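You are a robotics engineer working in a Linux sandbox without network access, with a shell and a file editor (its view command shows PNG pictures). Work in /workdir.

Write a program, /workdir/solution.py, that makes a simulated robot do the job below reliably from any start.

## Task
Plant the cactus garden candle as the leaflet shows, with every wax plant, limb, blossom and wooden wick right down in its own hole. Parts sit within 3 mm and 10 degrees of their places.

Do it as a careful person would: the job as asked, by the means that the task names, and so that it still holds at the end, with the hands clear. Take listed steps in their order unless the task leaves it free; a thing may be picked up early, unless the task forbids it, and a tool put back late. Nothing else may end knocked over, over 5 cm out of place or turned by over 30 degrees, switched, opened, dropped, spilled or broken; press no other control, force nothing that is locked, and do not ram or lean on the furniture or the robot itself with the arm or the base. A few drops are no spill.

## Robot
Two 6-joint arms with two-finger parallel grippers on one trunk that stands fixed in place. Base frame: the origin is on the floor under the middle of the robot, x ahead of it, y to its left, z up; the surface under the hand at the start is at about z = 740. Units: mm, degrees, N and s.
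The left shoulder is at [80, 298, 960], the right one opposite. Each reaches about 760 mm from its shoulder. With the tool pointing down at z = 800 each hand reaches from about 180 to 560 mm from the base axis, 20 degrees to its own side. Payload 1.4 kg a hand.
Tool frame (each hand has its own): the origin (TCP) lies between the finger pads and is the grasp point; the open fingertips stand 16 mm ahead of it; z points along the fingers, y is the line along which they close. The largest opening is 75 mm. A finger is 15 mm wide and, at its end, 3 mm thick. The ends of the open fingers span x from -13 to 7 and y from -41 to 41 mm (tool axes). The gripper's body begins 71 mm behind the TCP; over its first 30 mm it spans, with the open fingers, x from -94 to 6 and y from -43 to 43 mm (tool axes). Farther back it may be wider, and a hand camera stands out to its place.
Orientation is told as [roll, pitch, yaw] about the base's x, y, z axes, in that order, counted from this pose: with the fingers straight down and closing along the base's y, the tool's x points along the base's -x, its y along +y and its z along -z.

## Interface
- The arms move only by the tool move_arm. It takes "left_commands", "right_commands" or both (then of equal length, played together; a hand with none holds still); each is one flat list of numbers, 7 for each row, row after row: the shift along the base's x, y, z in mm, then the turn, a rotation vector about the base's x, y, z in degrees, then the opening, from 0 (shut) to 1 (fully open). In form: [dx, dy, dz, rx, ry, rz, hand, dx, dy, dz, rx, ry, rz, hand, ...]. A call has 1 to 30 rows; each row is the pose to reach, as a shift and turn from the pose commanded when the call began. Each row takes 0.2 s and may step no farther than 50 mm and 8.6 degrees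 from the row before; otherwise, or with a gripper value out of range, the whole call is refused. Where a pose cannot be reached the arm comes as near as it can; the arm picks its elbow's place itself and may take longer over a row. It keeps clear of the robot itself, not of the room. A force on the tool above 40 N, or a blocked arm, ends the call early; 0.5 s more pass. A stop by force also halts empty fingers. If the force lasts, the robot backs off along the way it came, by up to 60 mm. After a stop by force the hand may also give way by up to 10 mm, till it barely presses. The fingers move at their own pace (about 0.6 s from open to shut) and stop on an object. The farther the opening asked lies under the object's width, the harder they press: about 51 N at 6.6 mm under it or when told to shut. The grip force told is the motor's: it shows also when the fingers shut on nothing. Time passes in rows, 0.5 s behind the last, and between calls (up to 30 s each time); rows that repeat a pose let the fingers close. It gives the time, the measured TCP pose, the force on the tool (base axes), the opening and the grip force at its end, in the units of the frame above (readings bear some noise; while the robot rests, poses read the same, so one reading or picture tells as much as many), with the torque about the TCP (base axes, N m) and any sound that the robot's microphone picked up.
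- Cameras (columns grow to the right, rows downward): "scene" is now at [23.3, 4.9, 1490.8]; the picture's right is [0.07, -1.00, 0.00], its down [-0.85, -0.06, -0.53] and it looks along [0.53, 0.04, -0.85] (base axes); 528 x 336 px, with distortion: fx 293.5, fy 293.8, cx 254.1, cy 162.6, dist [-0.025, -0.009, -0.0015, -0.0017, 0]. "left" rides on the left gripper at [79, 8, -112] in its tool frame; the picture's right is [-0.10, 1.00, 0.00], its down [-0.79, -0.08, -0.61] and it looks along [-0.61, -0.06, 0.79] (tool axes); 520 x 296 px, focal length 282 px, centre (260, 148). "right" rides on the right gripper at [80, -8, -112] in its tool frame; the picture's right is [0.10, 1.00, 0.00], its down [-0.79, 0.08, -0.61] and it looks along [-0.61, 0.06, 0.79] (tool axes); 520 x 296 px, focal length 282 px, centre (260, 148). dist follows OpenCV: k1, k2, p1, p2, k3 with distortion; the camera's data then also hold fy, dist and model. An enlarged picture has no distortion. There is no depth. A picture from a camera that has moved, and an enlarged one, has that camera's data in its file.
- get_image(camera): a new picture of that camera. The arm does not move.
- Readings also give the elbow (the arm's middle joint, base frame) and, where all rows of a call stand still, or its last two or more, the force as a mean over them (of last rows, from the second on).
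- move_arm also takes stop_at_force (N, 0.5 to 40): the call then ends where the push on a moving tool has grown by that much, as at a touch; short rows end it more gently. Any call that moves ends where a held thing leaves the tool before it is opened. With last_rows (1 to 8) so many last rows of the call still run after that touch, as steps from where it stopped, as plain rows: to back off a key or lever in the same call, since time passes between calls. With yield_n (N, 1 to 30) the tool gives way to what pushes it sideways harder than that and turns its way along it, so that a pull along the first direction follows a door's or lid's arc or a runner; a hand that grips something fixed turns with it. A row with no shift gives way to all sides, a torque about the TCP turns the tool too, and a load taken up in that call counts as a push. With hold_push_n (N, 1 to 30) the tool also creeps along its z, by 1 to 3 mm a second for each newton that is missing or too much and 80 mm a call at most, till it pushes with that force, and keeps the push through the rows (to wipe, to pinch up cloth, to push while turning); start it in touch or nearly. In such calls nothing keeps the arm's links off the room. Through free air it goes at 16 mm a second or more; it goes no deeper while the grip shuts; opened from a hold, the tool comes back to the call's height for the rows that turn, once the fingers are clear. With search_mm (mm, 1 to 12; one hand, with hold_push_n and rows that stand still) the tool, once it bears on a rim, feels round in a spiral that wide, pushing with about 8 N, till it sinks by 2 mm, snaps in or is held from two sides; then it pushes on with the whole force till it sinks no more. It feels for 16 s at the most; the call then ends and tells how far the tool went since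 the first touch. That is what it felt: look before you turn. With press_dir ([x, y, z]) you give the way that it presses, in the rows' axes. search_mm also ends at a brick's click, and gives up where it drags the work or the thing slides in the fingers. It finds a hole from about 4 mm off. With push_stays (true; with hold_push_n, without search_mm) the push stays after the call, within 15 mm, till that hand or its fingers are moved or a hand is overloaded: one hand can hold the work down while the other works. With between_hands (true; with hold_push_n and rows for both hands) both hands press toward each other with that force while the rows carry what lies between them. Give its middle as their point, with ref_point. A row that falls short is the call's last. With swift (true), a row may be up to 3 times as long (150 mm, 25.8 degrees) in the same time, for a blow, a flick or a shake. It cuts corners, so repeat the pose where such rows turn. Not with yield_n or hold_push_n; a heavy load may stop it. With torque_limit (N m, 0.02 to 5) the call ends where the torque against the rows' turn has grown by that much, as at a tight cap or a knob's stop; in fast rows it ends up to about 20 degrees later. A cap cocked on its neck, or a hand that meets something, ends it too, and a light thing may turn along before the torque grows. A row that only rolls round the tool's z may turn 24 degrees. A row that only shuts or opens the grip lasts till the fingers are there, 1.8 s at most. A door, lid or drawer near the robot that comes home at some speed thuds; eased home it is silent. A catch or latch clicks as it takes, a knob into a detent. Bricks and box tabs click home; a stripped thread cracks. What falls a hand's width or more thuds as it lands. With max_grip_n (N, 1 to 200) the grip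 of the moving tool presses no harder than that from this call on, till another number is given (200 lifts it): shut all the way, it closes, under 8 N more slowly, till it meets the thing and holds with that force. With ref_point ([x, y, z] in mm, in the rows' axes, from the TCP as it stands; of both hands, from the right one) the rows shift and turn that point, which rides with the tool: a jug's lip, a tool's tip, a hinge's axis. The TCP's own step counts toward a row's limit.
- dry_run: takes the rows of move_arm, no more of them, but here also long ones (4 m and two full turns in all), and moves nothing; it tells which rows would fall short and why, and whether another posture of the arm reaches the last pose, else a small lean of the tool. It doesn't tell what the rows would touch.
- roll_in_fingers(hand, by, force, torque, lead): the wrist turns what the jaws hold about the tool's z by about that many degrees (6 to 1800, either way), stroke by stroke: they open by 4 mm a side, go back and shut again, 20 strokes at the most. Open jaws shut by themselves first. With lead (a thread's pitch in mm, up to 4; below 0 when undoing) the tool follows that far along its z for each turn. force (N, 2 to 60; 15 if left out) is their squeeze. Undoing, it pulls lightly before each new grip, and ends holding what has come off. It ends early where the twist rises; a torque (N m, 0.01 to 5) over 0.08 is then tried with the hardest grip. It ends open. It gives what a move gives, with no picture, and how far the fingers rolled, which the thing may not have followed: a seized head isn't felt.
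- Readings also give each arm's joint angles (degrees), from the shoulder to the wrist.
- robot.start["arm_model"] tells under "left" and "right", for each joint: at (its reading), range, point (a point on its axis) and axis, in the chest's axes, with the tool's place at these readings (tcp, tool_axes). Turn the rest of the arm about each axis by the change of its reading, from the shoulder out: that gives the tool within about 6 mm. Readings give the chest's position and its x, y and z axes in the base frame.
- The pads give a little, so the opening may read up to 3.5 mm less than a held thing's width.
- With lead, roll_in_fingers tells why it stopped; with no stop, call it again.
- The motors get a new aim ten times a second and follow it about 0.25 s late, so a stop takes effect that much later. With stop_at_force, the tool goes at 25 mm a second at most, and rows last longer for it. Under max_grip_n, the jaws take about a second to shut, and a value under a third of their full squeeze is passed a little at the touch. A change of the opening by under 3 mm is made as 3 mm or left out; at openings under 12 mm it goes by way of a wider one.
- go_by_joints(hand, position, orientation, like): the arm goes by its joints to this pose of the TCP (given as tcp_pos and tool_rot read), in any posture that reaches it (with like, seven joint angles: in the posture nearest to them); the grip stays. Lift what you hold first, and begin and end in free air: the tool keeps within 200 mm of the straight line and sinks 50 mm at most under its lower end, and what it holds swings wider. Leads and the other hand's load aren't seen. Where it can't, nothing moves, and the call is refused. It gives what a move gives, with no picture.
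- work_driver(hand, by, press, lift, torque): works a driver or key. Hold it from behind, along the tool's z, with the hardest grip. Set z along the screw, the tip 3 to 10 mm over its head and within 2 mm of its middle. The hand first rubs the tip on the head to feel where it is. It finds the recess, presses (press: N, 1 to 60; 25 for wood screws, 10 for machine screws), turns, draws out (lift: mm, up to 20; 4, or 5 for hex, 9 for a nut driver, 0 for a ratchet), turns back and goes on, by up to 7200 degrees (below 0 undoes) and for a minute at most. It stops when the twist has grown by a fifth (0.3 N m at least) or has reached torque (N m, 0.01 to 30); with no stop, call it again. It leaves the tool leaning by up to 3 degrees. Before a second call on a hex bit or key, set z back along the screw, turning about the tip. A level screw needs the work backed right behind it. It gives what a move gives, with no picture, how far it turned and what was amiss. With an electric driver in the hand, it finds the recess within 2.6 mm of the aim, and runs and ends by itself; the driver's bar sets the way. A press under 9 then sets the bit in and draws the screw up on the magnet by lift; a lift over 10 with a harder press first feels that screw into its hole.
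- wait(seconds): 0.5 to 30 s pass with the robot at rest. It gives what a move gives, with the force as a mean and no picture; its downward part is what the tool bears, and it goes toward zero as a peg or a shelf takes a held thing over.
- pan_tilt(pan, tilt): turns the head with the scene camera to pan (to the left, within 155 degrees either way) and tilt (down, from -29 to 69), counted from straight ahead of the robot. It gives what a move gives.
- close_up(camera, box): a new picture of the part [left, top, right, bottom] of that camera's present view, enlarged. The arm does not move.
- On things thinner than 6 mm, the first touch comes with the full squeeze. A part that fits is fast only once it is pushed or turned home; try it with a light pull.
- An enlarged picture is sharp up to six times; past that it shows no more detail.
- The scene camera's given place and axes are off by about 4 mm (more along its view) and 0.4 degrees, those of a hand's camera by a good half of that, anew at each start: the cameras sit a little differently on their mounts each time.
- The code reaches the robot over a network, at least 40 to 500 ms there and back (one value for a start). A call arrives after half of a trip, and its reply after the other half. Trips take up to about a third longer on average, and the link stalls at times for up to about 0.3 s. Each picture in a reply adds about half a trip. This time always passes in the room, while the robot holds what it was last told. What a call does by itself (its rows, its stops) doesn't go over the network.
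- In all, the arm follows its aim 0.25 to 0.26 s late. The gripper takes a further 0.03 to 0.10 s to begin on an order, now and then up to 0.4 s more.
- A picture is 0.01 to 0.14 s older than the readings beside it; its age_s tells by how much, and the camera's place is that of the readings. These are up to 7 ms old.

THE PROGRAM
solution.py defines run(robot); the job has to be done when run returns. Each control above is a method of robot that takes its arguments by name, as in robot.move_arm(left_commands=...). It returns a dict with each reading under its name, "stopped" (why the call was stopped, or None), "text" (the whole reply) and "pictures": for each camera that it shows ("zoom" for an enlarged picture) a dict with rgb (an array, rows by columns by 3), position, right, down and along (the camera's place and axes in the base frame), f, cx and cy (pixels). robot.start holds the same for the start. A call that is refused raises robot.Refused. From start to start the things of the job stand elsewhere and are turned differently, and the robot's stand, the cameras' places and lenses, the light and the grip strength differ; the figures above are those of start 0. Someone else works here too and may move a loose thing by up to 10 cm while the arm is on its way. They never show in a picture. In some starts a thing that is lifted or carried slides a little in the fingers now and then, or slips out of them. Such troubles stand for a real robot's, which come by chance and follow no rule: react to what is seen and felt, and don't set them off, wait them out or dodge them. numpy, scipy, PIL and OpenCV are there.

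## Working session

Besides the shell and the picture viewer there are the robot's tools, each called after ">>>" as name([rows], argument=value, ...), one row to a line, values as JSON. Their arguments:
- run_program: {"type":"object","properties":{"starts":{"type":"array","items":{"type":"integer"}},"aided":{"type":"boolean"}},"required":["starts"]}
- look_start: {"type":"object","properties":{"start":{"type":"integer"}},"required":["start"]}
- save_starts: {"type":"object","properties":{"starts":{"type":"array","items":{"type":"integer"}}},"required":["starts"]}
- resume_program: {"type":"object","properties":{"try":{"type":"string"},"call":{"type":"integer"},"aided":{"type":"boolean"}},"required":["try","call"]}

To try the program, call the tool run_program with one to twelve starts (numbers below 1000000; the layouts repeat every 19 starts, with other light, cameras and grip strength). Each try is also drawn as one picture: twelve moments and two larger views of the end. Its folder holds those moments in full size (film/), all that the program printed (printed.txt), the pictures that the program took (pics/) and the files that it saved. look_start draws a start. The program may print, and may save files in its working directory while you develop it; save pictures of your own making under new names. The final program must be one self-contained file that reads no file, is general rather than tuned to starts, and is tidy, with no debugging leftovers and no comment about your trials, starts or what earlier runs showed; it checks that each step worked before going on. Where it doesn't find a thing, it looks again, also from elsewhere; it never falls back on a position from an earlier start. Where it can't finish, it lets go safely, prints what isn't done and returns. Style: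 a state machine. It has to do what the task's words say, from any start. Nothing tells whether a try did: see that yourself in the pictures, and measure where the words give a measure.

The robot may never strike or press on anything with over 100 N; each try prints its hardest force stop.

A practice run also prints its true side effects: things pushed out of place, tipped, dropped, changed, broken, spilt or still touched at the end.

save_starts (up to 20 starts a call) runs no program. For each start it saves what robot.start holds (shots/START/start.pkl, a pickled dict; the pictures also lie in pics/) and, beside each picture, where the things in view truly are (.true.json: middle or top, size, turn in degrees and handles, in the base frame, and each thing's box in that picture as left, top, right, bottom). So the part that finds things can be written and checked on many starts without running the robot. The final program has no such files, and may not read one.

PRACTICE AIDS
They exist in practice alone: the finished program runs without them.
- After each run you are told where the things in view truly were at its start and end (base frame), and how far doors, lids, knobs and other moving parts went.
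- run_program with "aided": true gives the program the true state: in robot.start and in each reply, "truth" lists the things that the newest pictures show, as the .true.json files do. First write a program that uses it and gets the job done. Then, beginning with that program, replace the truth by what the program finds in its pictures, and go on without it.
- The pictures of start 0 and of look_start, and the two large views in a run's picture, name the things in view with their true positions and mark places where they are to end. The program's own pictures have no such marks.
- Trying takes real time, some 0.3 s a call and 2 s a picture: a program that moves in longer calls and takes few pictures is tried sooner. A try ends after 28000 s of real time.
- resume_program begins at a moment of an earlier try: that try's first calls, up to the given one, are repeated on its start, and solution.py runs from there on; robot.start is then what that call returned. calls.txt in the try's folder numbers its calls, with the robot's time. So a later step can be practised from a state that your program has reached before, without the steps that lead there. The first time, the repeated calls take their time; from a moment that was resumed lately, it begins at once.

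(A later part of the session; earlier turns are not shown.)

View /workdir/tmp/a.png

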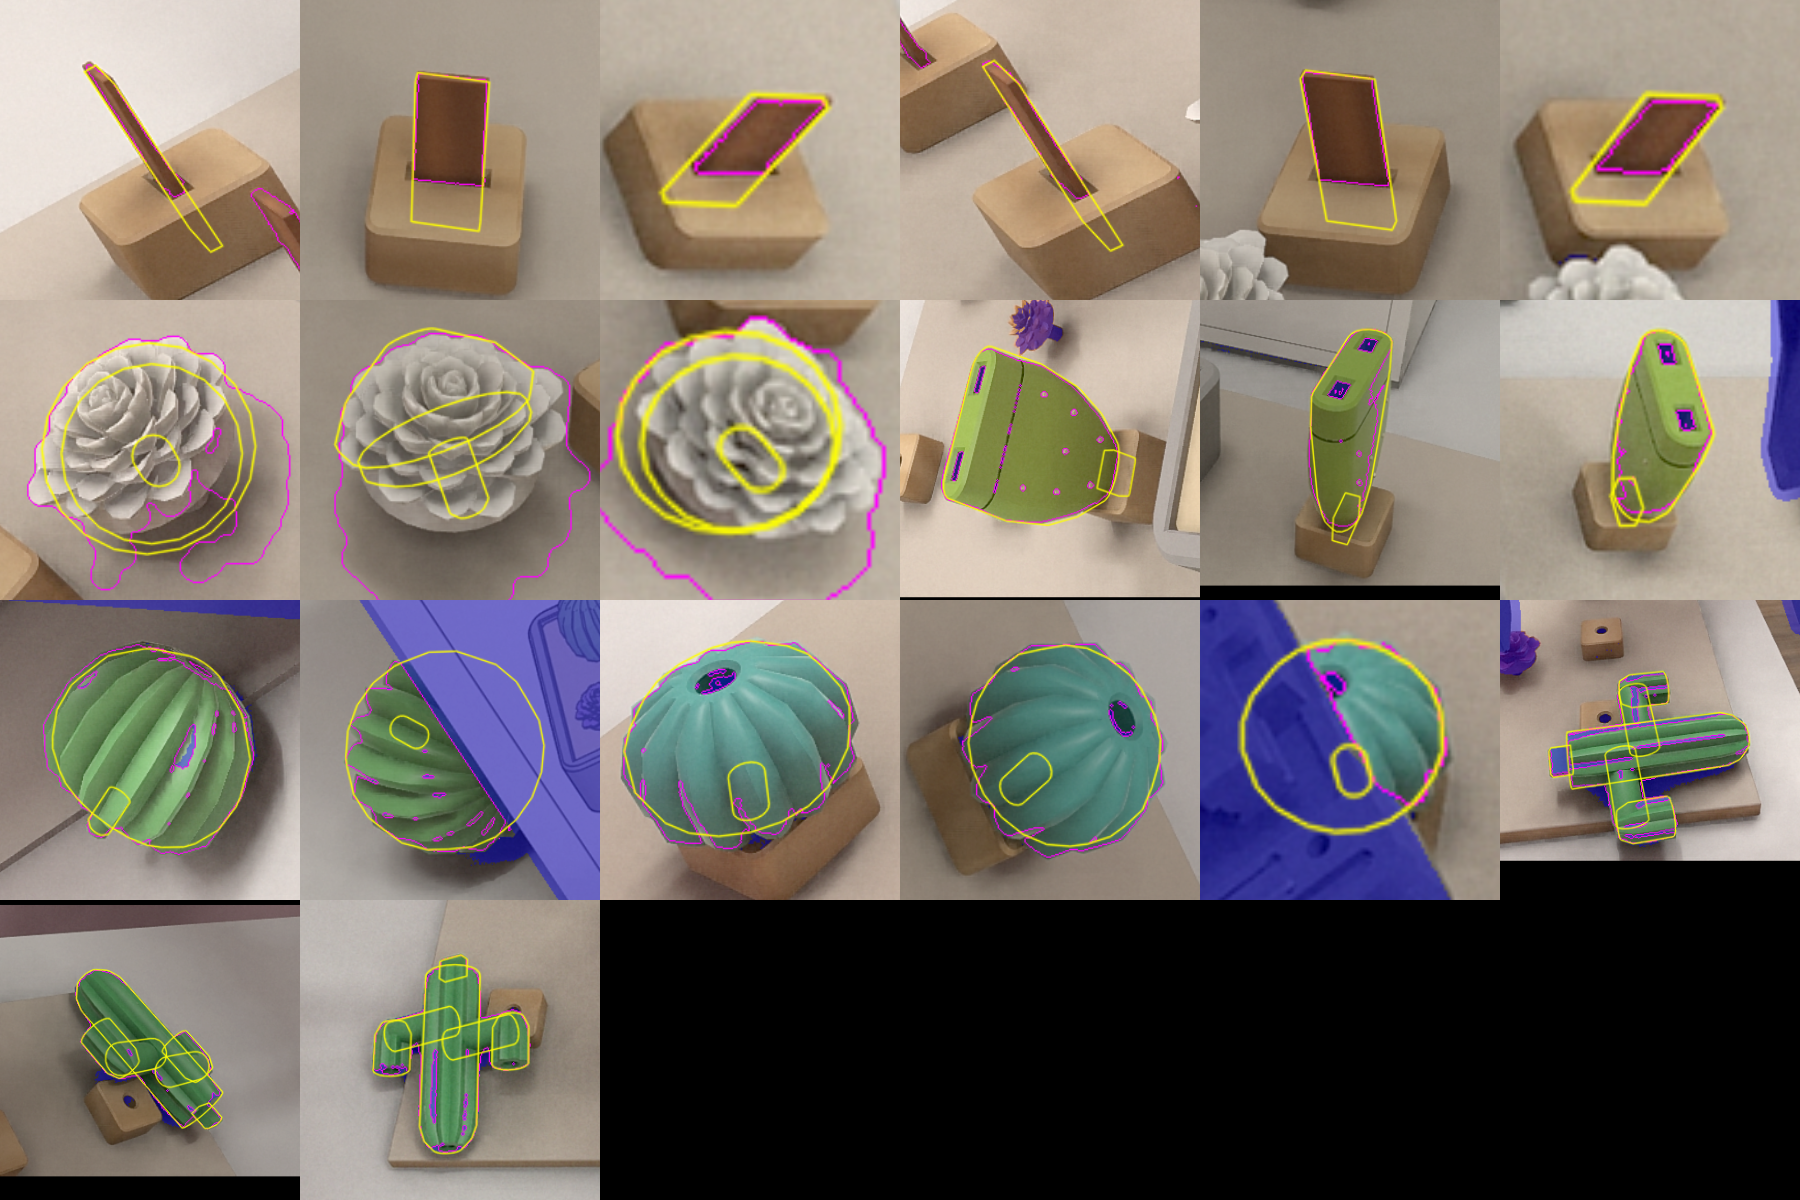

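```bash
cd /workdir && ls && wc -l src/* && cat build.sh
```

```text
build.sh
mont.py
old
pics
runs
shots
show.py
solution.py
src
start0
tmp
   10 src/00_head.py
  127 src/10_kin.py
   18 src/20_board.py
   86 src/25_shapes.py
   35 src/26_gripper.py
  132 src/28_terrain.py
  181 src/30_view.py
  254 src/35_fit.py
  246 src/50_robot.py
  183 src/60_room.py
   45 src/dev1.py
   33 src/dev2.py
   24 src/dev3.py
    5 src/head.py
  119 src/kin.py
 1498 total
cd /workdir; cat src/[0-9]*.py "$@" > solution.py
```

```bash
cd /workdir && cat src/00_head.py src/10_kin.py src/20_board.py src/25_shapes.py
```

```text
from functools import cached_property

import cv2
import numpy as np
from scipy import ndimage
from scipy.spatial import ConvexHull, cKDTree
from scipy.spatial.distance import cdist
from scipy.spatial.transform import Rotation


# ---------------------------------------------------------------- geometry
UP = np.array([0.0, 0, 1])


def rotation(v):
    return cv2.Rodrigues(np.asarray(v, float))[0]


def rotvec(R):
    return Rotation.from_matrix(R).as_rotvec()


def axis_turn(axis, degrees):
    """Rotation matrices about axis 0, 1 or 2, one for each of the angles."""
    a = np.radians(np.asarray(degrees, float))
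    R = np.zeros(a.shape + (3, 3))
    i, j = (axis + 1) % 3, (axis + 2) % 3
    R[..., axis, axis] = 1
    R[..., i, i] = R[..., j, j] = np.cos(a)
    R[..., j, i] = np.sin(a)
    R[..., i, j] = -np.sin(a)
    return R


def frame(R=np.eye(3), p=(0, 0, 0)):
    R, p = np.asarray(R, float), np.asarray(p, float)
    T = np.zeros(np.broadcast_shapes(R.shape[:-2], p.shape[:-1]) + (4, 4))
    T[..., :3, :3], T[..., :3, 3], T[..., 3, 3] = R, p, 1
    return T


def inverse(T):
    Rt = np.swapaxes(T[..., :3, :3], -1, -2)
    return frame(Rt, -(Rt @ T[..., :3, 3:])[..., 0])


def apply(T, X):
    X = np.asarray(X, float)
    if X.ndim == 1:
        return T[..., :3, :3] @ X + T[..., :3, 3]
    return X @ np.swapaxes(T[..., :3, :3], -1, -2) + T[..., None, :3, 3]


def shifted(T, d):
    T = T.copy()
    T[..., :3, 3] += d
    return T


def twist(x):
    """Frames of small shifts x[..., :3] in mm and turns x[..., 3:] in degrees."""
    if x.ndim == 1:
        return frame(rotation(np.radians(x[3:])), x[:3])
    return frame(Rotation.from_rotvec(x[:, 3:], degrees=True).as_matrix(), x[:, :3])


def unit(v):
    return v / np.linalg.norm(v, axis=-1, keepdims=True)


def apart(A, B):
    """Distance in mm and angle in degrees between two frames."""
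    return (np.linalg.norm(A[:3, 3] - B[:3, 3]),
            np.degrees(np.linalg.norm(rotvec(A[:3, :3].T @ B[:3, :3]))))


def blend(A, B, t):
    R = rotation(t * rotvec(B[:3, :3] @ A[:3, :3].T)) @ A[:3, :3]
    return frame(R, A[:3, 3] + t * (B[:3, 3] - A[:3, 3]))


def tool_turn(heading, lean, roll=0.0):
    """Tool axes with the fingers leaning from straight down toward a heading."""
    return axis_turn(2, heading) @ axis_turn(1, -np.asarray(lean, float)) @ DOWN @ axis_turn(2, roll)


# -------------------------------------------------------------- kinematics
DOWN = np.diag([-1.0, 1.0, -1.0])
SIDE = {"left": 1, "right": -1}
OTHER = {"left": "right", "right": "left"}
UPPER_ARM, FOREARM, FOREARM_BEND, WRIST_LINK = 264.0, 252.24, 13.76, 74.0
WRIST_TO_TCP = np.array([44.03, 0.0, 166.3])
FLANGE = np.array([[0.0, 0, 1], [0, 1, 0], [-1, 0, 0]])
LOW = np.array([-120.0, -88, 17, -88, -88, -118])
HIGH = np.array([120.0, 118, 175, 88, 88, 118])


def links(hand, q):
    """Frames of the upper arm, forearm, wrist and tool for joints (heading, shoulder, elbow, pitch, yaw, roll)."""
    q = np.asarray(q, float)
    Rz = axis_turn(2, q[..., 0])
    fore = q[..., 1] + q[..., 2] - 90
    Ru, Rf, Rw = (Rz @ axis_turn(1, angle) for angle in (q[..., 1], fore - FOREARM_BEND, fore + q[..., 3]))
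    shoulder = np.array([60.0, 300.0 * SIDE[hand], 960.0]) + 20 * Rz[..., 0]
    elbow = shoulder + UPPER_ARM * Ru[..., 2]
    wrist = elbow + FOREARM * Rf[..., 0]
    R = Rw @ axis_turn(2, q[..., 4]) @ axis_turn(0, q[..., 5]) @ FLANGE
    tcp = wrist + WRIST_LINK * Rw[..., 0] + R @ WRIST_TO_TCP
    return frame(Ru, shoulder), frame(Rf, elbow), frame(Rw, wrist), frame(R, tcp)


def forward(hand, q):
    return links(hand, q)[-1]


def backward(hand, T):
    """Joints for tool frames, and the degrees that they keep from their ends."""
    R = T[..., :3, :3]
    c = T[..., :3, 3] - R @ WRIST_TO_TCP - np.array([60.0, 300.0 * SIDE[hand], 960.0])
    heading = np.degrees(np.arctan2(c[..., 1], c[..., 0]))
    M = axis_turn(2, -heading) @ R @ FLANGE.T
    yaw = np.degrees(np.arcsin(np.clip(M[..., 1, 0], -1, 1)))
    pitch = np.arctan2(-M[..., 2, 0], M[..., 0, 0])
    roll = np.degrees(np.arctan2(-M[..., 1, 2], M[..., 1, 1]))
    r = np.hypot(c[..., 0], c[..., 1]) - 20 - WRIST_LINK * np.cos(pitch)
    z = c[..., 2] + WRIST_LINK * np.sin(pitch)
    cos = (r * r + z * z - UPPER_ARM ** 2 - FOREARM ** 2) / (2 * UPPER_ARM * FOREARM)
    bend = np.arccos(np.clip(cos, -1, 1))
    shoulder = np.degrees(np.arctan2(r, z) - np.arctan2(FOREARM * np.sin(bend), UPPER_ARM + FOREARM * np.cos(bend)))
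    elbow = np.degrees(bend) + FOREARM_BEND
    q = np.stack([heading, shoulder, elbow, np.degrees(pitch) - shoulder - elbow + 90, yaw, roll], -1)
    return q, np.minimum(q - LOW, HIGH - q).min(-1) - 100 * np.maximum(cos - 1, 0)


def read_pose(reply, hand):
    R = Rotation.from_euler("xyz", reply[hand + "_tool_rot"], degrees=True).as_matrix()
    return frame(R @ DOWN, reply[hand + "_tcp_pos"])


# --------------------------------------------------------------- the board
# Places are told in the board's frame: x and y from the middle of the trough,
# x toward the leaflet, and z from the floor.
TABLE, BOARD, STAND_TOP, WAX, RIM = 740.0, 749.0, 763.0, 783.0, 785.0
CHAMFER = 0.8
ROUND, WIDE_SLOT, THIN_SLOT = (5.6, 5.6), (5.0, 12.0), (2.6, 12.6)
TROUGH_HOLES = {
    "large barrel": (26, 98, ROUND), "trunk": (30, 5, WIDE_SLOT), "large pad": (30, -94, WIDE_SLOT),
    "left wick": (2, 55, THIN_SLOT), "right wick": (2, -48, THIN_SLOT),
    "purple rosette": (-34, 112, ROUND), "green rosette": (-34, 68, ROUND), "small barrel": (-32, 20, ROUND),
    "red rosette": (-34, -28, ROUND), "blue rosette": (-34, -71, ROUND), "white rosette": (-34, -114, ROUND)}
STANDS = np.array([(x, side * y, STAND_TOP) for x in (40, -55, -150) for y in (200, 275, 350) for side in (1, -1)])
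SLOTTED_STANDS = {(40, 275), (40, -200), (-55, 200), (-55, 275), (-150, -275), (-150, -350)}
ROUND_STANDS = np.array([stand for stand in STANDS if tuple(stand[:2]) not in SLOTTED_STANDS])
MARKS = np.vstack([[(x, y, WAX) for x, y, _ in TROUGH_HOLES.values()], ROUND_STANDS])
MARK_SIZES = np.array([size for _, _, size in TROUGH_HOLES.values()] + [ROUND] * len(ROUND_STANDS))


# --------------------------------------------------------------- the parts
# A part's frame has its origin on the top of its peg and z along its axis.
class Solid:
    """A convex body. Each corner may tell how far the true outline strays from it."""

    def __init__(self, points):
        points = np.asarray(points, float)
        hull = ConvexHull(points[:, :3])
        self.corners = points[hull.vertices, :3]
        self.stray = points[hull.vertices, 3] if points.shape[1] > 3 else np.zeros(len(hull.vertices))
        self.faces = points[hull.simplices, :3]
        self.planes = np.unique(hull.equations.round(4), axis=0)


def ring(z, rx, stray=0.2, ry=None, x=0.0):
    a = np.arange(20) * np.pi / 10
    return np.c_[x + rx * np.cos(a), (ry or rx) * np.sin(a), np.full(20, z), np.full(20, stray)]


def turned(*profile, x=0.0):
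    """A round body from rows of height, radius and, if it is ragged, stray."""
    return Solid(np.vstack([ring(*row, x=x) for row in profile]))


def block(xs, ys, zs):
    return Solid([(x, y, z, 0.15) for x in xs for y in ys for z in zs])


def flat_peg(width, thickness):
    return Solid([(sx * (width / 2 - cut), sy * (thickness / 2 - cut), z, 0.15)
                  for sx in (-1, 1) for sy in (-1, 1) for z, cut in ((1, 0), (-8, 0), (-9, 1))])


def branch(x, z):
    across = np.vstack([ring(end, 7.3, 0.4) for end in (0, x)])[:, [2, 1, 0, 3]] + [0, 0, z - 17, 0]
    return [Solid(across), turned((z - 23, 6, 0.6), (z - 18, 8.3, 0.4), (z, 8.3, 0.3), x=x)]


def rosette(*head):
    return [PEG, turned((0, 10.5), (1.5, 13), (3.5, 13)), turned(*head)]


PEG = turned((1, 3, 0.12), (-8, 3, 0.12), (-9, 2, 0.12))
SOLIDS = {
    "large barrel": [PEG, turned((0, 16.5, 0.5), (4, 21, 0.4), (10, 23.6, 0.4), (17, 24, 0.4), (26, 21, 0.4),
                                 (33, 14.5, 0.4), (38, 5, 0.4))],
    "small barrel": [PEG, turned((0, 12.5, 0.5), (3, 16, 0.4), (8, 17.8, 0.4), (13, 18, 0.4), (20, 15, 0.4),
                                 (25, 10, 0.4), (28, 4.5, 0.4))],
    "trunk": [flat_peg(12, 5), turned((0, 12.7, 0.4), (76, 12.7, 0.4), (82, 10.8, 0.4), (87, 6.5, 0.4)),
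              *branch(-32, 41), *branch(32, 53)],
    "large pad": [flat_peg(12, 5), Solid(np.vstack(
        [ring(z, rx, 0.25, ry) for z, rx, ry in ((0, 10, 5), (8, 16.5, 6.3), (18, 21.5, 7), (33, 24, 7))]
        + [ring(z, 7, x=x) for z in (43, 53) for x in (-16, 16)]))],
    "small pad": [flat_peg(8, 4), Solid(np.vstack(
        [ring(z, rx, 0.25, ry, x) for z, rx, ry, x in ((0, 6, 3.6, 0), (7, 9.3, 4.6, 2), (16, 11.9, 5, 5.1),
                                                      (26, 10, 4.4, 7.6), (32, 4, 2.5, 9.5))]))],
    "wick": [block((-6, 6), (-1, 1), (-11, 23))],
    "arm": [PEG, turned((0, 8.3, 0.3), (21, 8.3, 0.3), (27, 6.8, 0.3), (31, 3.8, 0.3))],
    "blossom": [PEG, turned((0, 7), (1.3, 9.3), (2.5, 9.3)), turned((3.5, 10.8, 1), (6, 11, 1), (11, 6.5, 1), (14, 2, 1))],
    "leafy rosette": rosette((4.5, 14, 1), (7, 15.3, 1), (12, 12, 1), (17.5, 4, 1)),
    "plump rosette": rosette((3, 14, 1), (6, 15.3, 1), (12, 11, 1), (18, 4, 1)),
    "rose": rosette((5, 13, 1), (10, 15, 1), (15, 12, 1), (18, 5, 1)),
}
MIDDLES = {kind: np.array([0, 0, max(solid.corners[:, 2].max() for solid in solids) / 2 - 3]) for kind, solids in SOLIDS.items()}
# In how many turns about its axis a part looks the same; a round one counts 36.
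SYMMETRY = {kind: 36 for kind in SOLIDS} | {"trunk": 1, "small pad": 1, "large pad": 2, "wick": 2}
SPINS = {count: frame(axis_turn(2, np.arange(count) * 360 / count)) for count in (1, 2, 36)}


def attitudes(spins):
    """Turns of a part in steps of about 30 degrees, with so many degrees of spin about its axis."""
    return [axis_turn(2, heading) @ axis_turn(1, tilt) @ axis_turn(2, spin)
            for tilt, headings in ((0, 1), (30, 8), (50, 12), (90, 16), (135, 10), (180, 1))
            for heading in np.arange(headings) * 360 / headings for spin in range(0, spins, 30)]


ATTITUDES = {1: attitudes(360), 2: attitudes(180), 36: attitudes(1)}


def unlike(kind, A, B):
    """Degrees between two turns of a part, as far as they can be told apart."""
    traces = np.einsum("ij,nji->n", A.T @ B, SPINS[SYMMETRY[kind]][:, :3, :3])
    cos = A[:, 2] @ B[:, 2] if SYMMETRY[kind] > 2 else (traces.max() - 1) / 2
    return np.degrees(np.arccos(np.clip(cos, -1, 1)))
```

```bash
cd /workdir && cat src/26_gripper.py src/28_terrain.py src/30_view.py
```

```text
# ------------------------------------------------------ the robot's outline
# A body is a list of solids with their frames.
def loft(*sections):
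    """A solid through rectangles, each given as z, its two x and its two y."""
    return Solid([(x, y, z, 0.15) for z, xs, ys in sections for x in xs for y in ys])


def finger(side):
    """The pieces of one finger in the tool's frame, with the gripper shut."""
    rows = [(16, (-4, 5.5), (0, 2)), (14, (-6.5, 6.7), (0, 2.4)), (-10, (-28, 6.7), (0.6, 6.8)),
            (-35, (-52, 6.7), (2.5, 15)), (-58, (-92, 6.7), (4, 26)), (-71, (-92, 6.7), (4, 26))]
    rows = [(z, xs, side * np.array(ys)) for z, xs, ys in rows]
    return [loft(*rows[:3]), loft(*rows[2:4]), loft(*rows[3:])]


def housing(side):
    """The gripper's case, its motor, and the camera on its stalk."""
    camera = frame(axis_turn(1, -37.6) @ axis_turn(2, 6 * side), [79.5, 8 * side, -112])
    stalk = (8 * side - 6, 8 * side + 6)
    return [block((-94, 6), (-43, 43), (-101, -71)), loft((-100, (-80, -8), (-36, 36)), (-205, (-80, -8), (-36, 36))),
            Solid(apply(camera, block((-12, 12), (-12, 12), (-23, 1)).corners)), block((-10, 85), stalk, (-130, -105))]


FINGERS = {side: finger(side) for side in (1, -1)}
HOUSING = {hand: housing(side) for hand, side in SIDE.items()}
LINKS = [block((-45, 45), (-42, 42), (-50, 305)),
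         loft((-38, (-45, 275), (-35, 35)), (35, (-55, 275), (-35, 35)), (80, (-30, 70), (-40, 40))),
         block((-30, 108), (-34, 34), (-34, 86))]


def gripper(hand, tool, opening):
    return ([(solid, tool @ frame(p=[0, side * opening / 2, 0])) for side in FINGERS for solid in FINGERS[side]]
            + [(solid, tool) for solid in HOUSING[hand]])


# ------------------------------------------------------ heights and spacing
GRID_CORNER, GRID_SHAPE = np.array([-330, -660]), (660, 1320)
WALLS = 628.0
MARGINS = 1.5 ** np.arange(10)
TIERS = 4
FIXTURES = ([block((-222.5, 102.5), (-405, 405), (TABLE, BOARD))]
            + [block((x - 13, x + 13), (y - 13, y + 13), (BOARD, STAND_TOP)) for x, y, _ in STANDS]
            + [block((-57.5, 57.5), (-135, 135), (BOARD, WAX))]
            + [block((s * 53, s * 57.5), (-135, 135), (BOARD, RIM)) for s in (1, -1)]
            + [block((-57.5, 57.5), (s * 130.5, s * 135), (BOARD, RIM)) for s in (1, -1)])


def cells(X):
    i, j = (np.clip((X[..., k] - GRID_CORNER[k]).astype(np.int32), 0, GRID_SHAPE[k] - 1) for k in (0, 1))
    return i * GRID_SHAPE[1] + j


def raise_ground(heights, body):
    """A copy of a map of millimetres over the table, with the top of a body added."""
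    heights = heights.copy()
    for solid, pose in body:
        corners = apply(pose, solid.corners)[:, :2] - GRID_CORNER
        low, high = (np.clip(v, 0, GRID_SHAPE).astype(int) for v in (corners.min(0) - 1, corners.max(0) + 2))
        window = np.s_[low[0]:high[0], low[1]:high[1]]
        planes = solid.planes @ inverse(pose)
        upward = planes[:, 2] >= 0
        xy = np.moveaxis(np.mgrid[window], 0, -1) + GRID_CORNER + 0.5
        z = (0.2 - xy @ planes[:, :2].T - planes[:, 3]) / (planes[:, 2] + np.where(upward, 1e-4, -1e-4))
        top, bottom = z[..., upward].min(-1), z[..., ~upward].max(-1)
        heights[window] = np.maximum(heights[window], np.clip(np.where(top >= bottom, top - TABLE, 0), 0, 255).round())
    return heights


GROUND = raise_ground(np.zeros(GRID_SHAPE, np.uint8), [(solid, np.eye(4)) for solid in FIXTURES])


def ground_at(X, heights=GROUND):
    return TABLE + heights.ravel()[cells(X)]


def gaps(X, solid, pose):
    """About how far the points lie outside a solid."""
    planes = (solid.planes @ inverse(pose)).astype(np.float32)
    return (planes[:, :3] @ X.reshape(-1, 3).T.astype(np.float32) + planes[:, 3:]).max(0).reshape(X.shape[:-1])


def hidden(X, eye, heights=GROUND, body=()):
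    """Which points the ground or a body hides from an eye."""
    ray = np.asarray(eye) - X
    way = X[..., None, :] + unit(ray)[..., None, :] * np.arange(2, 110, 3.0)[:, None]
    found = (way[..., 2] < ground_at(way, heights) - 0.5).any(-1)
    for solid, pose in body:
        planes = solid.planes @ inverse(pose)
        slope = ray @ planes[:, :3].T + 1e-9
        share = -(X @ planes[:, :3].T + planes[:, 3]) / slope
        found |= np.where(slope < 0, share, 0).max(-1).clip(0) < np.where(slope > 0, share, 1).min(-1).clip(None, 1)
    return found


class Cloud:
    """Points on the skin of some solids, each with the number of the margin that it needs at the least."""

    def __init__(self, solids, spacing, margin):
        shares = np.array([(a, b, 12 - a - b) for a in range(13) for b in range(13 - a)]) / 12
        X = np.vstack([solid.corners for solid in solids] + [(shares @ solid.faces).reshape(-1, 3) for solid in solids])
        tree, covered, kept = cKDTree(X), np.zeros(len(X), bool), []
        for k, radius in enumerate(spacing(X) + np.zeros(len(X))):
            if not covered[k]:
                kept.append(k)
                covered[tree.query_ball_point(X[k], radius)] = True
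        self.points = X[kept]
        self.needs = np.rint(np.log(margin(self.points) + np.zeros(len(kept))) / np.log(MARGINS[1])).astype(int).clip(0, 6)


def from_tips(X):
    return np.hypot(np.maximum(np.abs(X[:, 0]) - 6, 0), 16 - X[:, 2])


def gripper_cloud(solids):
    return Cloud(solids, lambda X: 2.9 + 0.15 * from_tips(X), lambda X: 0.8 + 0.04 * from_tips(X))


FINGER_CLOUDS = {side: gripper_cloud(solids) for side, solids in FINGERS.items()}
HOUSING_CLOUDS = {hand: gripper_cloud(solids) for hand, solids in HOUSING.items()}
LINK_CLOUDS = [Cloud([solid], lambda X: 45, lambda X: 8) for solid in LINKS]
PART_CLOUDS = {kind: Cloud(solids, lambda X: 5, lambda X: 1.5) for kind, solids in SOLIDS.items()}


def gripper_points(hand, opening):
    """Points of the gripper in the tool's frame, and the margins that they need."""
    points = [cloud.points + [0, side * opening / 2, 0] for side, cloud in FINGER_CLOUDS.items()]
    clouds = [*FINGER_CLOUDS.values(), HOUSING_CLOUDS[hand]]
    return np.vstack(points + [HOUSING_CLOUDS[hand].points]), np.concatenate([cloud.needs for cloud in clouds])


def room_from(X, needs, body):
    """For each set of points, how many tiers of margin it keeps from a body: 0 is too near."""
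    least = np.full(len(X), np.inf)
    middle = X[:, ::8].mean(1)
    reach = np.linalg.norm(X[:1] - middle[:1, None], axis=-1).max(initial=0) + 60
    for solid, pose in body:
        near = (least >= 1) & (gaps(middle, solid, pose) < reach)
        if near.any():
            least[near] = np.minimum(least[near], (gaps(X[near], solid, pose) / MARGINS[needs]).min(1))
    return np.searchsorted(MARGINS[:TIERS], least, side="right")


class Terrain:
    """What a hand has to keep clear of: a map of heights, the walls, and one more body."""

    def __init__(self, heights, body):
        self.heights, self.body, self.levels = heights, body, []
        grown, done = heights, 0
        for margin in MARGINS:
            more = int(round(margin)) - done
            offsets = np.arange(-more, more + 1)
            grown, done = cv2.dilate(grown, (np.hypot(offsets, offsets[:, None]) < more + 0.5).astype(np.uint8)), done + more
            self.levels.append(grown.ravel())
        self.levels = np.concatenate(self.levels)

    def room(self, X, needs):
        """For each set of points, how many tiers of margin it keeps: 0 is too near."""
        tiers, index = np.zeros(len(X), int), cells(X) + needs.astype(np.int32) * self.heights.size
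        alive = np.flatnonzero((np.abs(X[..., 1]) < WALLS).all(1))
        for tier in range(TIERS):
            floor = self.levels[index[alive] + tier * self.heights.size] + (TABLE + MARGINS[needs + tier])
            alive = alive[(X[alive, :, 2] >= floor).all(1)]
            tiers[alive] += 1
        tiers[tiers > 0] = np.minimum(tiers[tiers > 0], room_from(X[tiers > 0], needs, self.body))
        return tiers


# ----------------------------------------------------------------- pictures
def given_pose(picture):
    u, _, vt = np.linalg.svd(np.array([picture["right"], picture["down"], picture["along"]]).T)
    return frame(u @ vt, picture["position"])


class View:
    """A picture with the place of its camera."""

    def __init__(self, picture, pose):
        self.rgb, self.f = np.asarray(picture["rgb"]), picture["f"]
        self.centre = np.array([picture["cx"], picture["cy"]], float)
        self.size = np.array(self.rgb.shape[1::-1])
        self.given, self.pose, self.slack = given_pose(picture), pose, 1.0

    @cached_property
    def chroma(self):
        """Colour apart from brightness: red over green as the real part, blue over green as the imaginary one."""
        logs = np.log(cv2.GaussianBlur(self.rgb.astype(np.float32), (0, 0), 0.8) + 4)
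        return logs[..., 0] - logs[..., 1] + 1j * (logs[..., 2] - logs[..., 1])

    @property
    def eye(self):
        return self.pose[:3, 3]

    def project(self, X, pose=None):
        Y = apply(inverse(self.pose if pose is None else pose), X)
        return self.centre + self.f * Y[..., :2] / np.maximum(Y[..., 2:], 1)

    def rays(self, uv):
        d = (np.asarray(uv, float) - self.centre) / self.f
        return unit(np.concatenate([d, np.ones_like(d[..., :1])], -1)) @ self.pose[:3, :3].T

    def ground(self, uv, z):
        d = self.rays(uv)
        return self.eye + d * (z - self.eye[2]) / d[..., 2:]

    def scale(self, X):
        """Pixels to the millimetre at these places."""
        return self.f / np.maximum((X - self.eye) @ self.pose[:3, 2], 1)

    def shows(self, X, border=0):
        uv = self.project(X)
        return ((uv > border) & (uv < self.size - border)).all(-1) & (self.scale(X) < self.f / 30)


def dark_spots(rgb, size):
    """Column, row and area of the dark spots up to that size on even ground."""
    grey = cv2.GaussianBlur(rgb[..., :2].mean(2).astype(np.float32), (0, 0), 0.6)
    ground = cv2.morphologyEx(grey, cv2.MORPH_CLOSE, np.ones((size, size)))
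    dark = 1 - grey / (ground + 1)
    labels, _ = ndimage.label((dark > 0.22) & (ground > 50))
    spots = []
    for label, (rows, cols) in enumerate(ndimage.find_objects(labels), 1):
        window = np.s_[max(rows.start - 3, 0):rows.stop + 3, max(cols.start - 3, 0):cols.stop + 3]
        spot = (labels[window] == label).astype(np.uint8)
        extent = (rows.stop - rows.start, cols.stop - cols.start)
        if spot.shape != (extent[0] + 6, extent[1] + 6) or max(extent) > 2.5 * size or spot.sum() < 4:
            continue
        near = cv2.dilate(spot, np.ones((3, 3))) > 0
        ring = grey[window][(cv2.dilate(spot, np.ones((5, 5))) > 0) & ~near]
        peak = dark[window][near].max()
        if peak > 0.3 and ring.min() > 0.72 * np.median(ring):
            weight = np.clip(dark[window] / peak - 0.3, 0, 0.4) * near / 0.4
            row, col = ndimage.center_of_mass(weight)
            spots.append((cols.start - 2.5 + col, rows.start - 2.5 + row, weight.sum()))
    return np.array(spots).reshape(-1, 3)


def dark_mouths(view, holes, sizes):
    """Middles and areas in pixels of the dark parts of chamfered holes, and the sine of the view's slope."""
    sight = unit(holes - view.eye)
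    sine = np.maximum(-sight[:, 2], 0.05)
    away = unit(sight * [1, 1, 0])
    hidden = CHAMFER * np.maximum(np.sqrt(1 - sine ** 2) / sine - 1, 0)
    share = np.maximum(1 - hidden * (np.abs(away[:, :2]) / sizes).max(1), 0.01)
    area = sizes.prod(1) * np.where(sizes[:, 0] == sizes[:, 1], np.pi / 4, 1) * share * sine
    slant = sight @ view.pose[:3, 2]
    return holes + away * hidden[:, None] / 2 - [0, 0, CHAMFER], area * view.scale(holes) ** 2 / np.maximum(slant, 0.3), sine


def find_trough(points):
    """The board's frame from dark spots that were laid out at the height of the wax."""
    spots, holes = points @ [1, 1j, 0], MARKS[:len(TROUGH_HOLES)] @ [1, 1j, 0]
    tree, best = cKDTree(points[:, :2]), (0, None)
    for a, b in ((5, 10), (0, 2), (6, 9)):
        factors = (spots[:, None] - spots) / (holes[a] - holes[b])
        for i, j in np.argwhere(np.abs(np.abs(factors) - 1) < 0.05):
            laid = (np.append(holes, 0) - holes[a]) * factors[i, j] + spots[i]
            misses = tree.query(np.c_[laid.real, laid.imag][:-1])[0]
            score = np.maximum(1 - (misses / 4) ** 2, 0).sum()
            if score > best[0]:
                best = score, frame(axis_turn(2, np.angle(factors[i, j], deg=True)), [laid[-1].real, laid[-1].imag, 0])
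    return best[1] if best[0] > 7 else None


class Calibration:
    """Learns a camera's errors from the holes of the trough and the stands.

    model(reading, x) gives the camera's frames for rows x of errors. These have
    a lasting part of about `spread`, and a part of about `play` that differs
    from picture to picture.
    """

    def __init__(self, model, spread, play):
        self.model, self.spread, self.play = model, np.array(spread, float), np.array(play, float)
        self.prior = np.zeros(len(spread))
        self.errors, self.doubt = self.prior.copy(), np.diag(self.spread ** 2)
        self.sightings = []

    def linearise(self, reading, view, X):
        steps = np.vstack([np.zeros(len(self.errors)), 0.01 * np.eye(len(self.errors))])
        uv = view.project(X, self.model(reading, self.errors + steps))
        return uv[0], np.moveaxis(uv[1:] - uv[0], 0, -1) / 0.01

    def match(self, reading, view, free):
        """Pairs the free holes with dark spots, by the largest set of pairs that agree."""
        X, areas, sine = dark_mouths(view, MARKS, MARK_SIZES)
        seen = free & view.shows(X, -25) & (sine > 0.22) & (areas > 3)
        if not seen.any():
            return X[:0], X[:0, :2]
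        X, areas = X[seen], areas[seen]
        spots = dark_spots(view.rgb, int(np.clip(9 * view.scale(X).max(), 11, 61)) | 1)
        uv, J = self.linearise(reading, view, X)
        fits = (spots[:, 2] > 0.5 * areas[:, None]) & (spots[:, 2] < 1.5 * areas[:, None] + 12)
        noise = (0.4 + 0.5 * np.sqrt(self.doubt[0, 0])) ** 2 * np.eye(2)

        def misfits(x, doubt):
            S = np.linalg.inv(J @ doubt @ J.transpose(0, 2, 1) + noise)
            miss = spots[:, :2] - (uv + J @ x)[:, None]
            return miss, S, np.where(fits, np.einsum("nmi,nij,nmj->nm", miss, S, miss), np.inf)

        def grow(i, j):
            x, doubt, pairs, cost = 0 * self.errors, self.doubt + np.diag(self.play ** 2), {}, 0
            while True:
                miss, S, misfit = misfits(x, doubt)
                if pairs:
                    misfit[list(pairs)] = misfit[:, list(pairs.values())] = np.inf
                    i, j = np.unravel_index(misfit.argmin(), misfit.shape)
                if misfit[i, j] > 14:
                    return len(pairs) - cost / 20, pairs
                gain = doubt @ J[i].T @ S[i]
                x, doubt, cost = x + gain @ miss[i, j], doubt - gain @ J[i] @ doubt, cost + misfit[i, j]
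                pairs[i] = j

        first = misfits(0 * self.errors, self.doubt + np.diag(self.play ** 2))[2]
        seeds = sorted(map(tuple, np.argwhere(first < 14)), key=lambda pair: first[pair])
        best, tried = (0, {}), set()
        for seed in seeds[:40]:
            if seed not in tried:
                grown = grow(*seed)
                tried |= set(grown[1].items())
                best = max(best, grown, key=lambda found: found[0])
        return X[list(best[1])], spots[list(best[1].values()), :2]

    def weigh(self, reading, view, X, seen):
        """Slopes and misses of one picture, and the weights that allow for its play."""
        uv, J = self.linearise(reading, view, X)
        J, miss = J.reshape(-1, len(self.errors)), (seen - uv).ravel()
        noise = np.repeat(0.15 ** 2 + (0.08 * view.scale(X)) ** 2, 2)
        play = J * self.play ** 2 @ J.T
        left = noise * np.linalg.solve(play + J @ self.doubt @ J.T + np.diag(noise), miss)
        return J, miss, np.linalg.inv(play + np.diag(noise + left ** 2))

    def learn(self, reading, view, free):
        """Takes in a picture; gives the errors at that picture and the number of holes found."""
        X, seen = self.match(reading, view, free)
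        if len(X) < (2 if len(self.sightings) > 4 else 7):
            return self.errors, 0
        if len(X) > 3:
            self.sightings = self.sightings[:12] + self.sightings[12:][-24:] + [(reading, view, X, seen)]
            for _ in range(4 if len(self.sightings) < 8 else 1):
                H, g = np.diag(self.spread ** -2.0), (self.prior - self.errors) / self.spread ** 2
                for J, miss, W in [self.weigh(*sighting) for sighting in self.sightings]:
                    H, g = H + J.T @ W @ J, g + J.T @ W @ miss
                self.doubt = np.linalg.inv(H)
                self.errors = self.errors + self.doubt @ g
        J, miss, W = self.weigh(reading, view, X, seen)
        return self.errors + self.play ** 2 * (J.T @ W @ miss), len(X)
```

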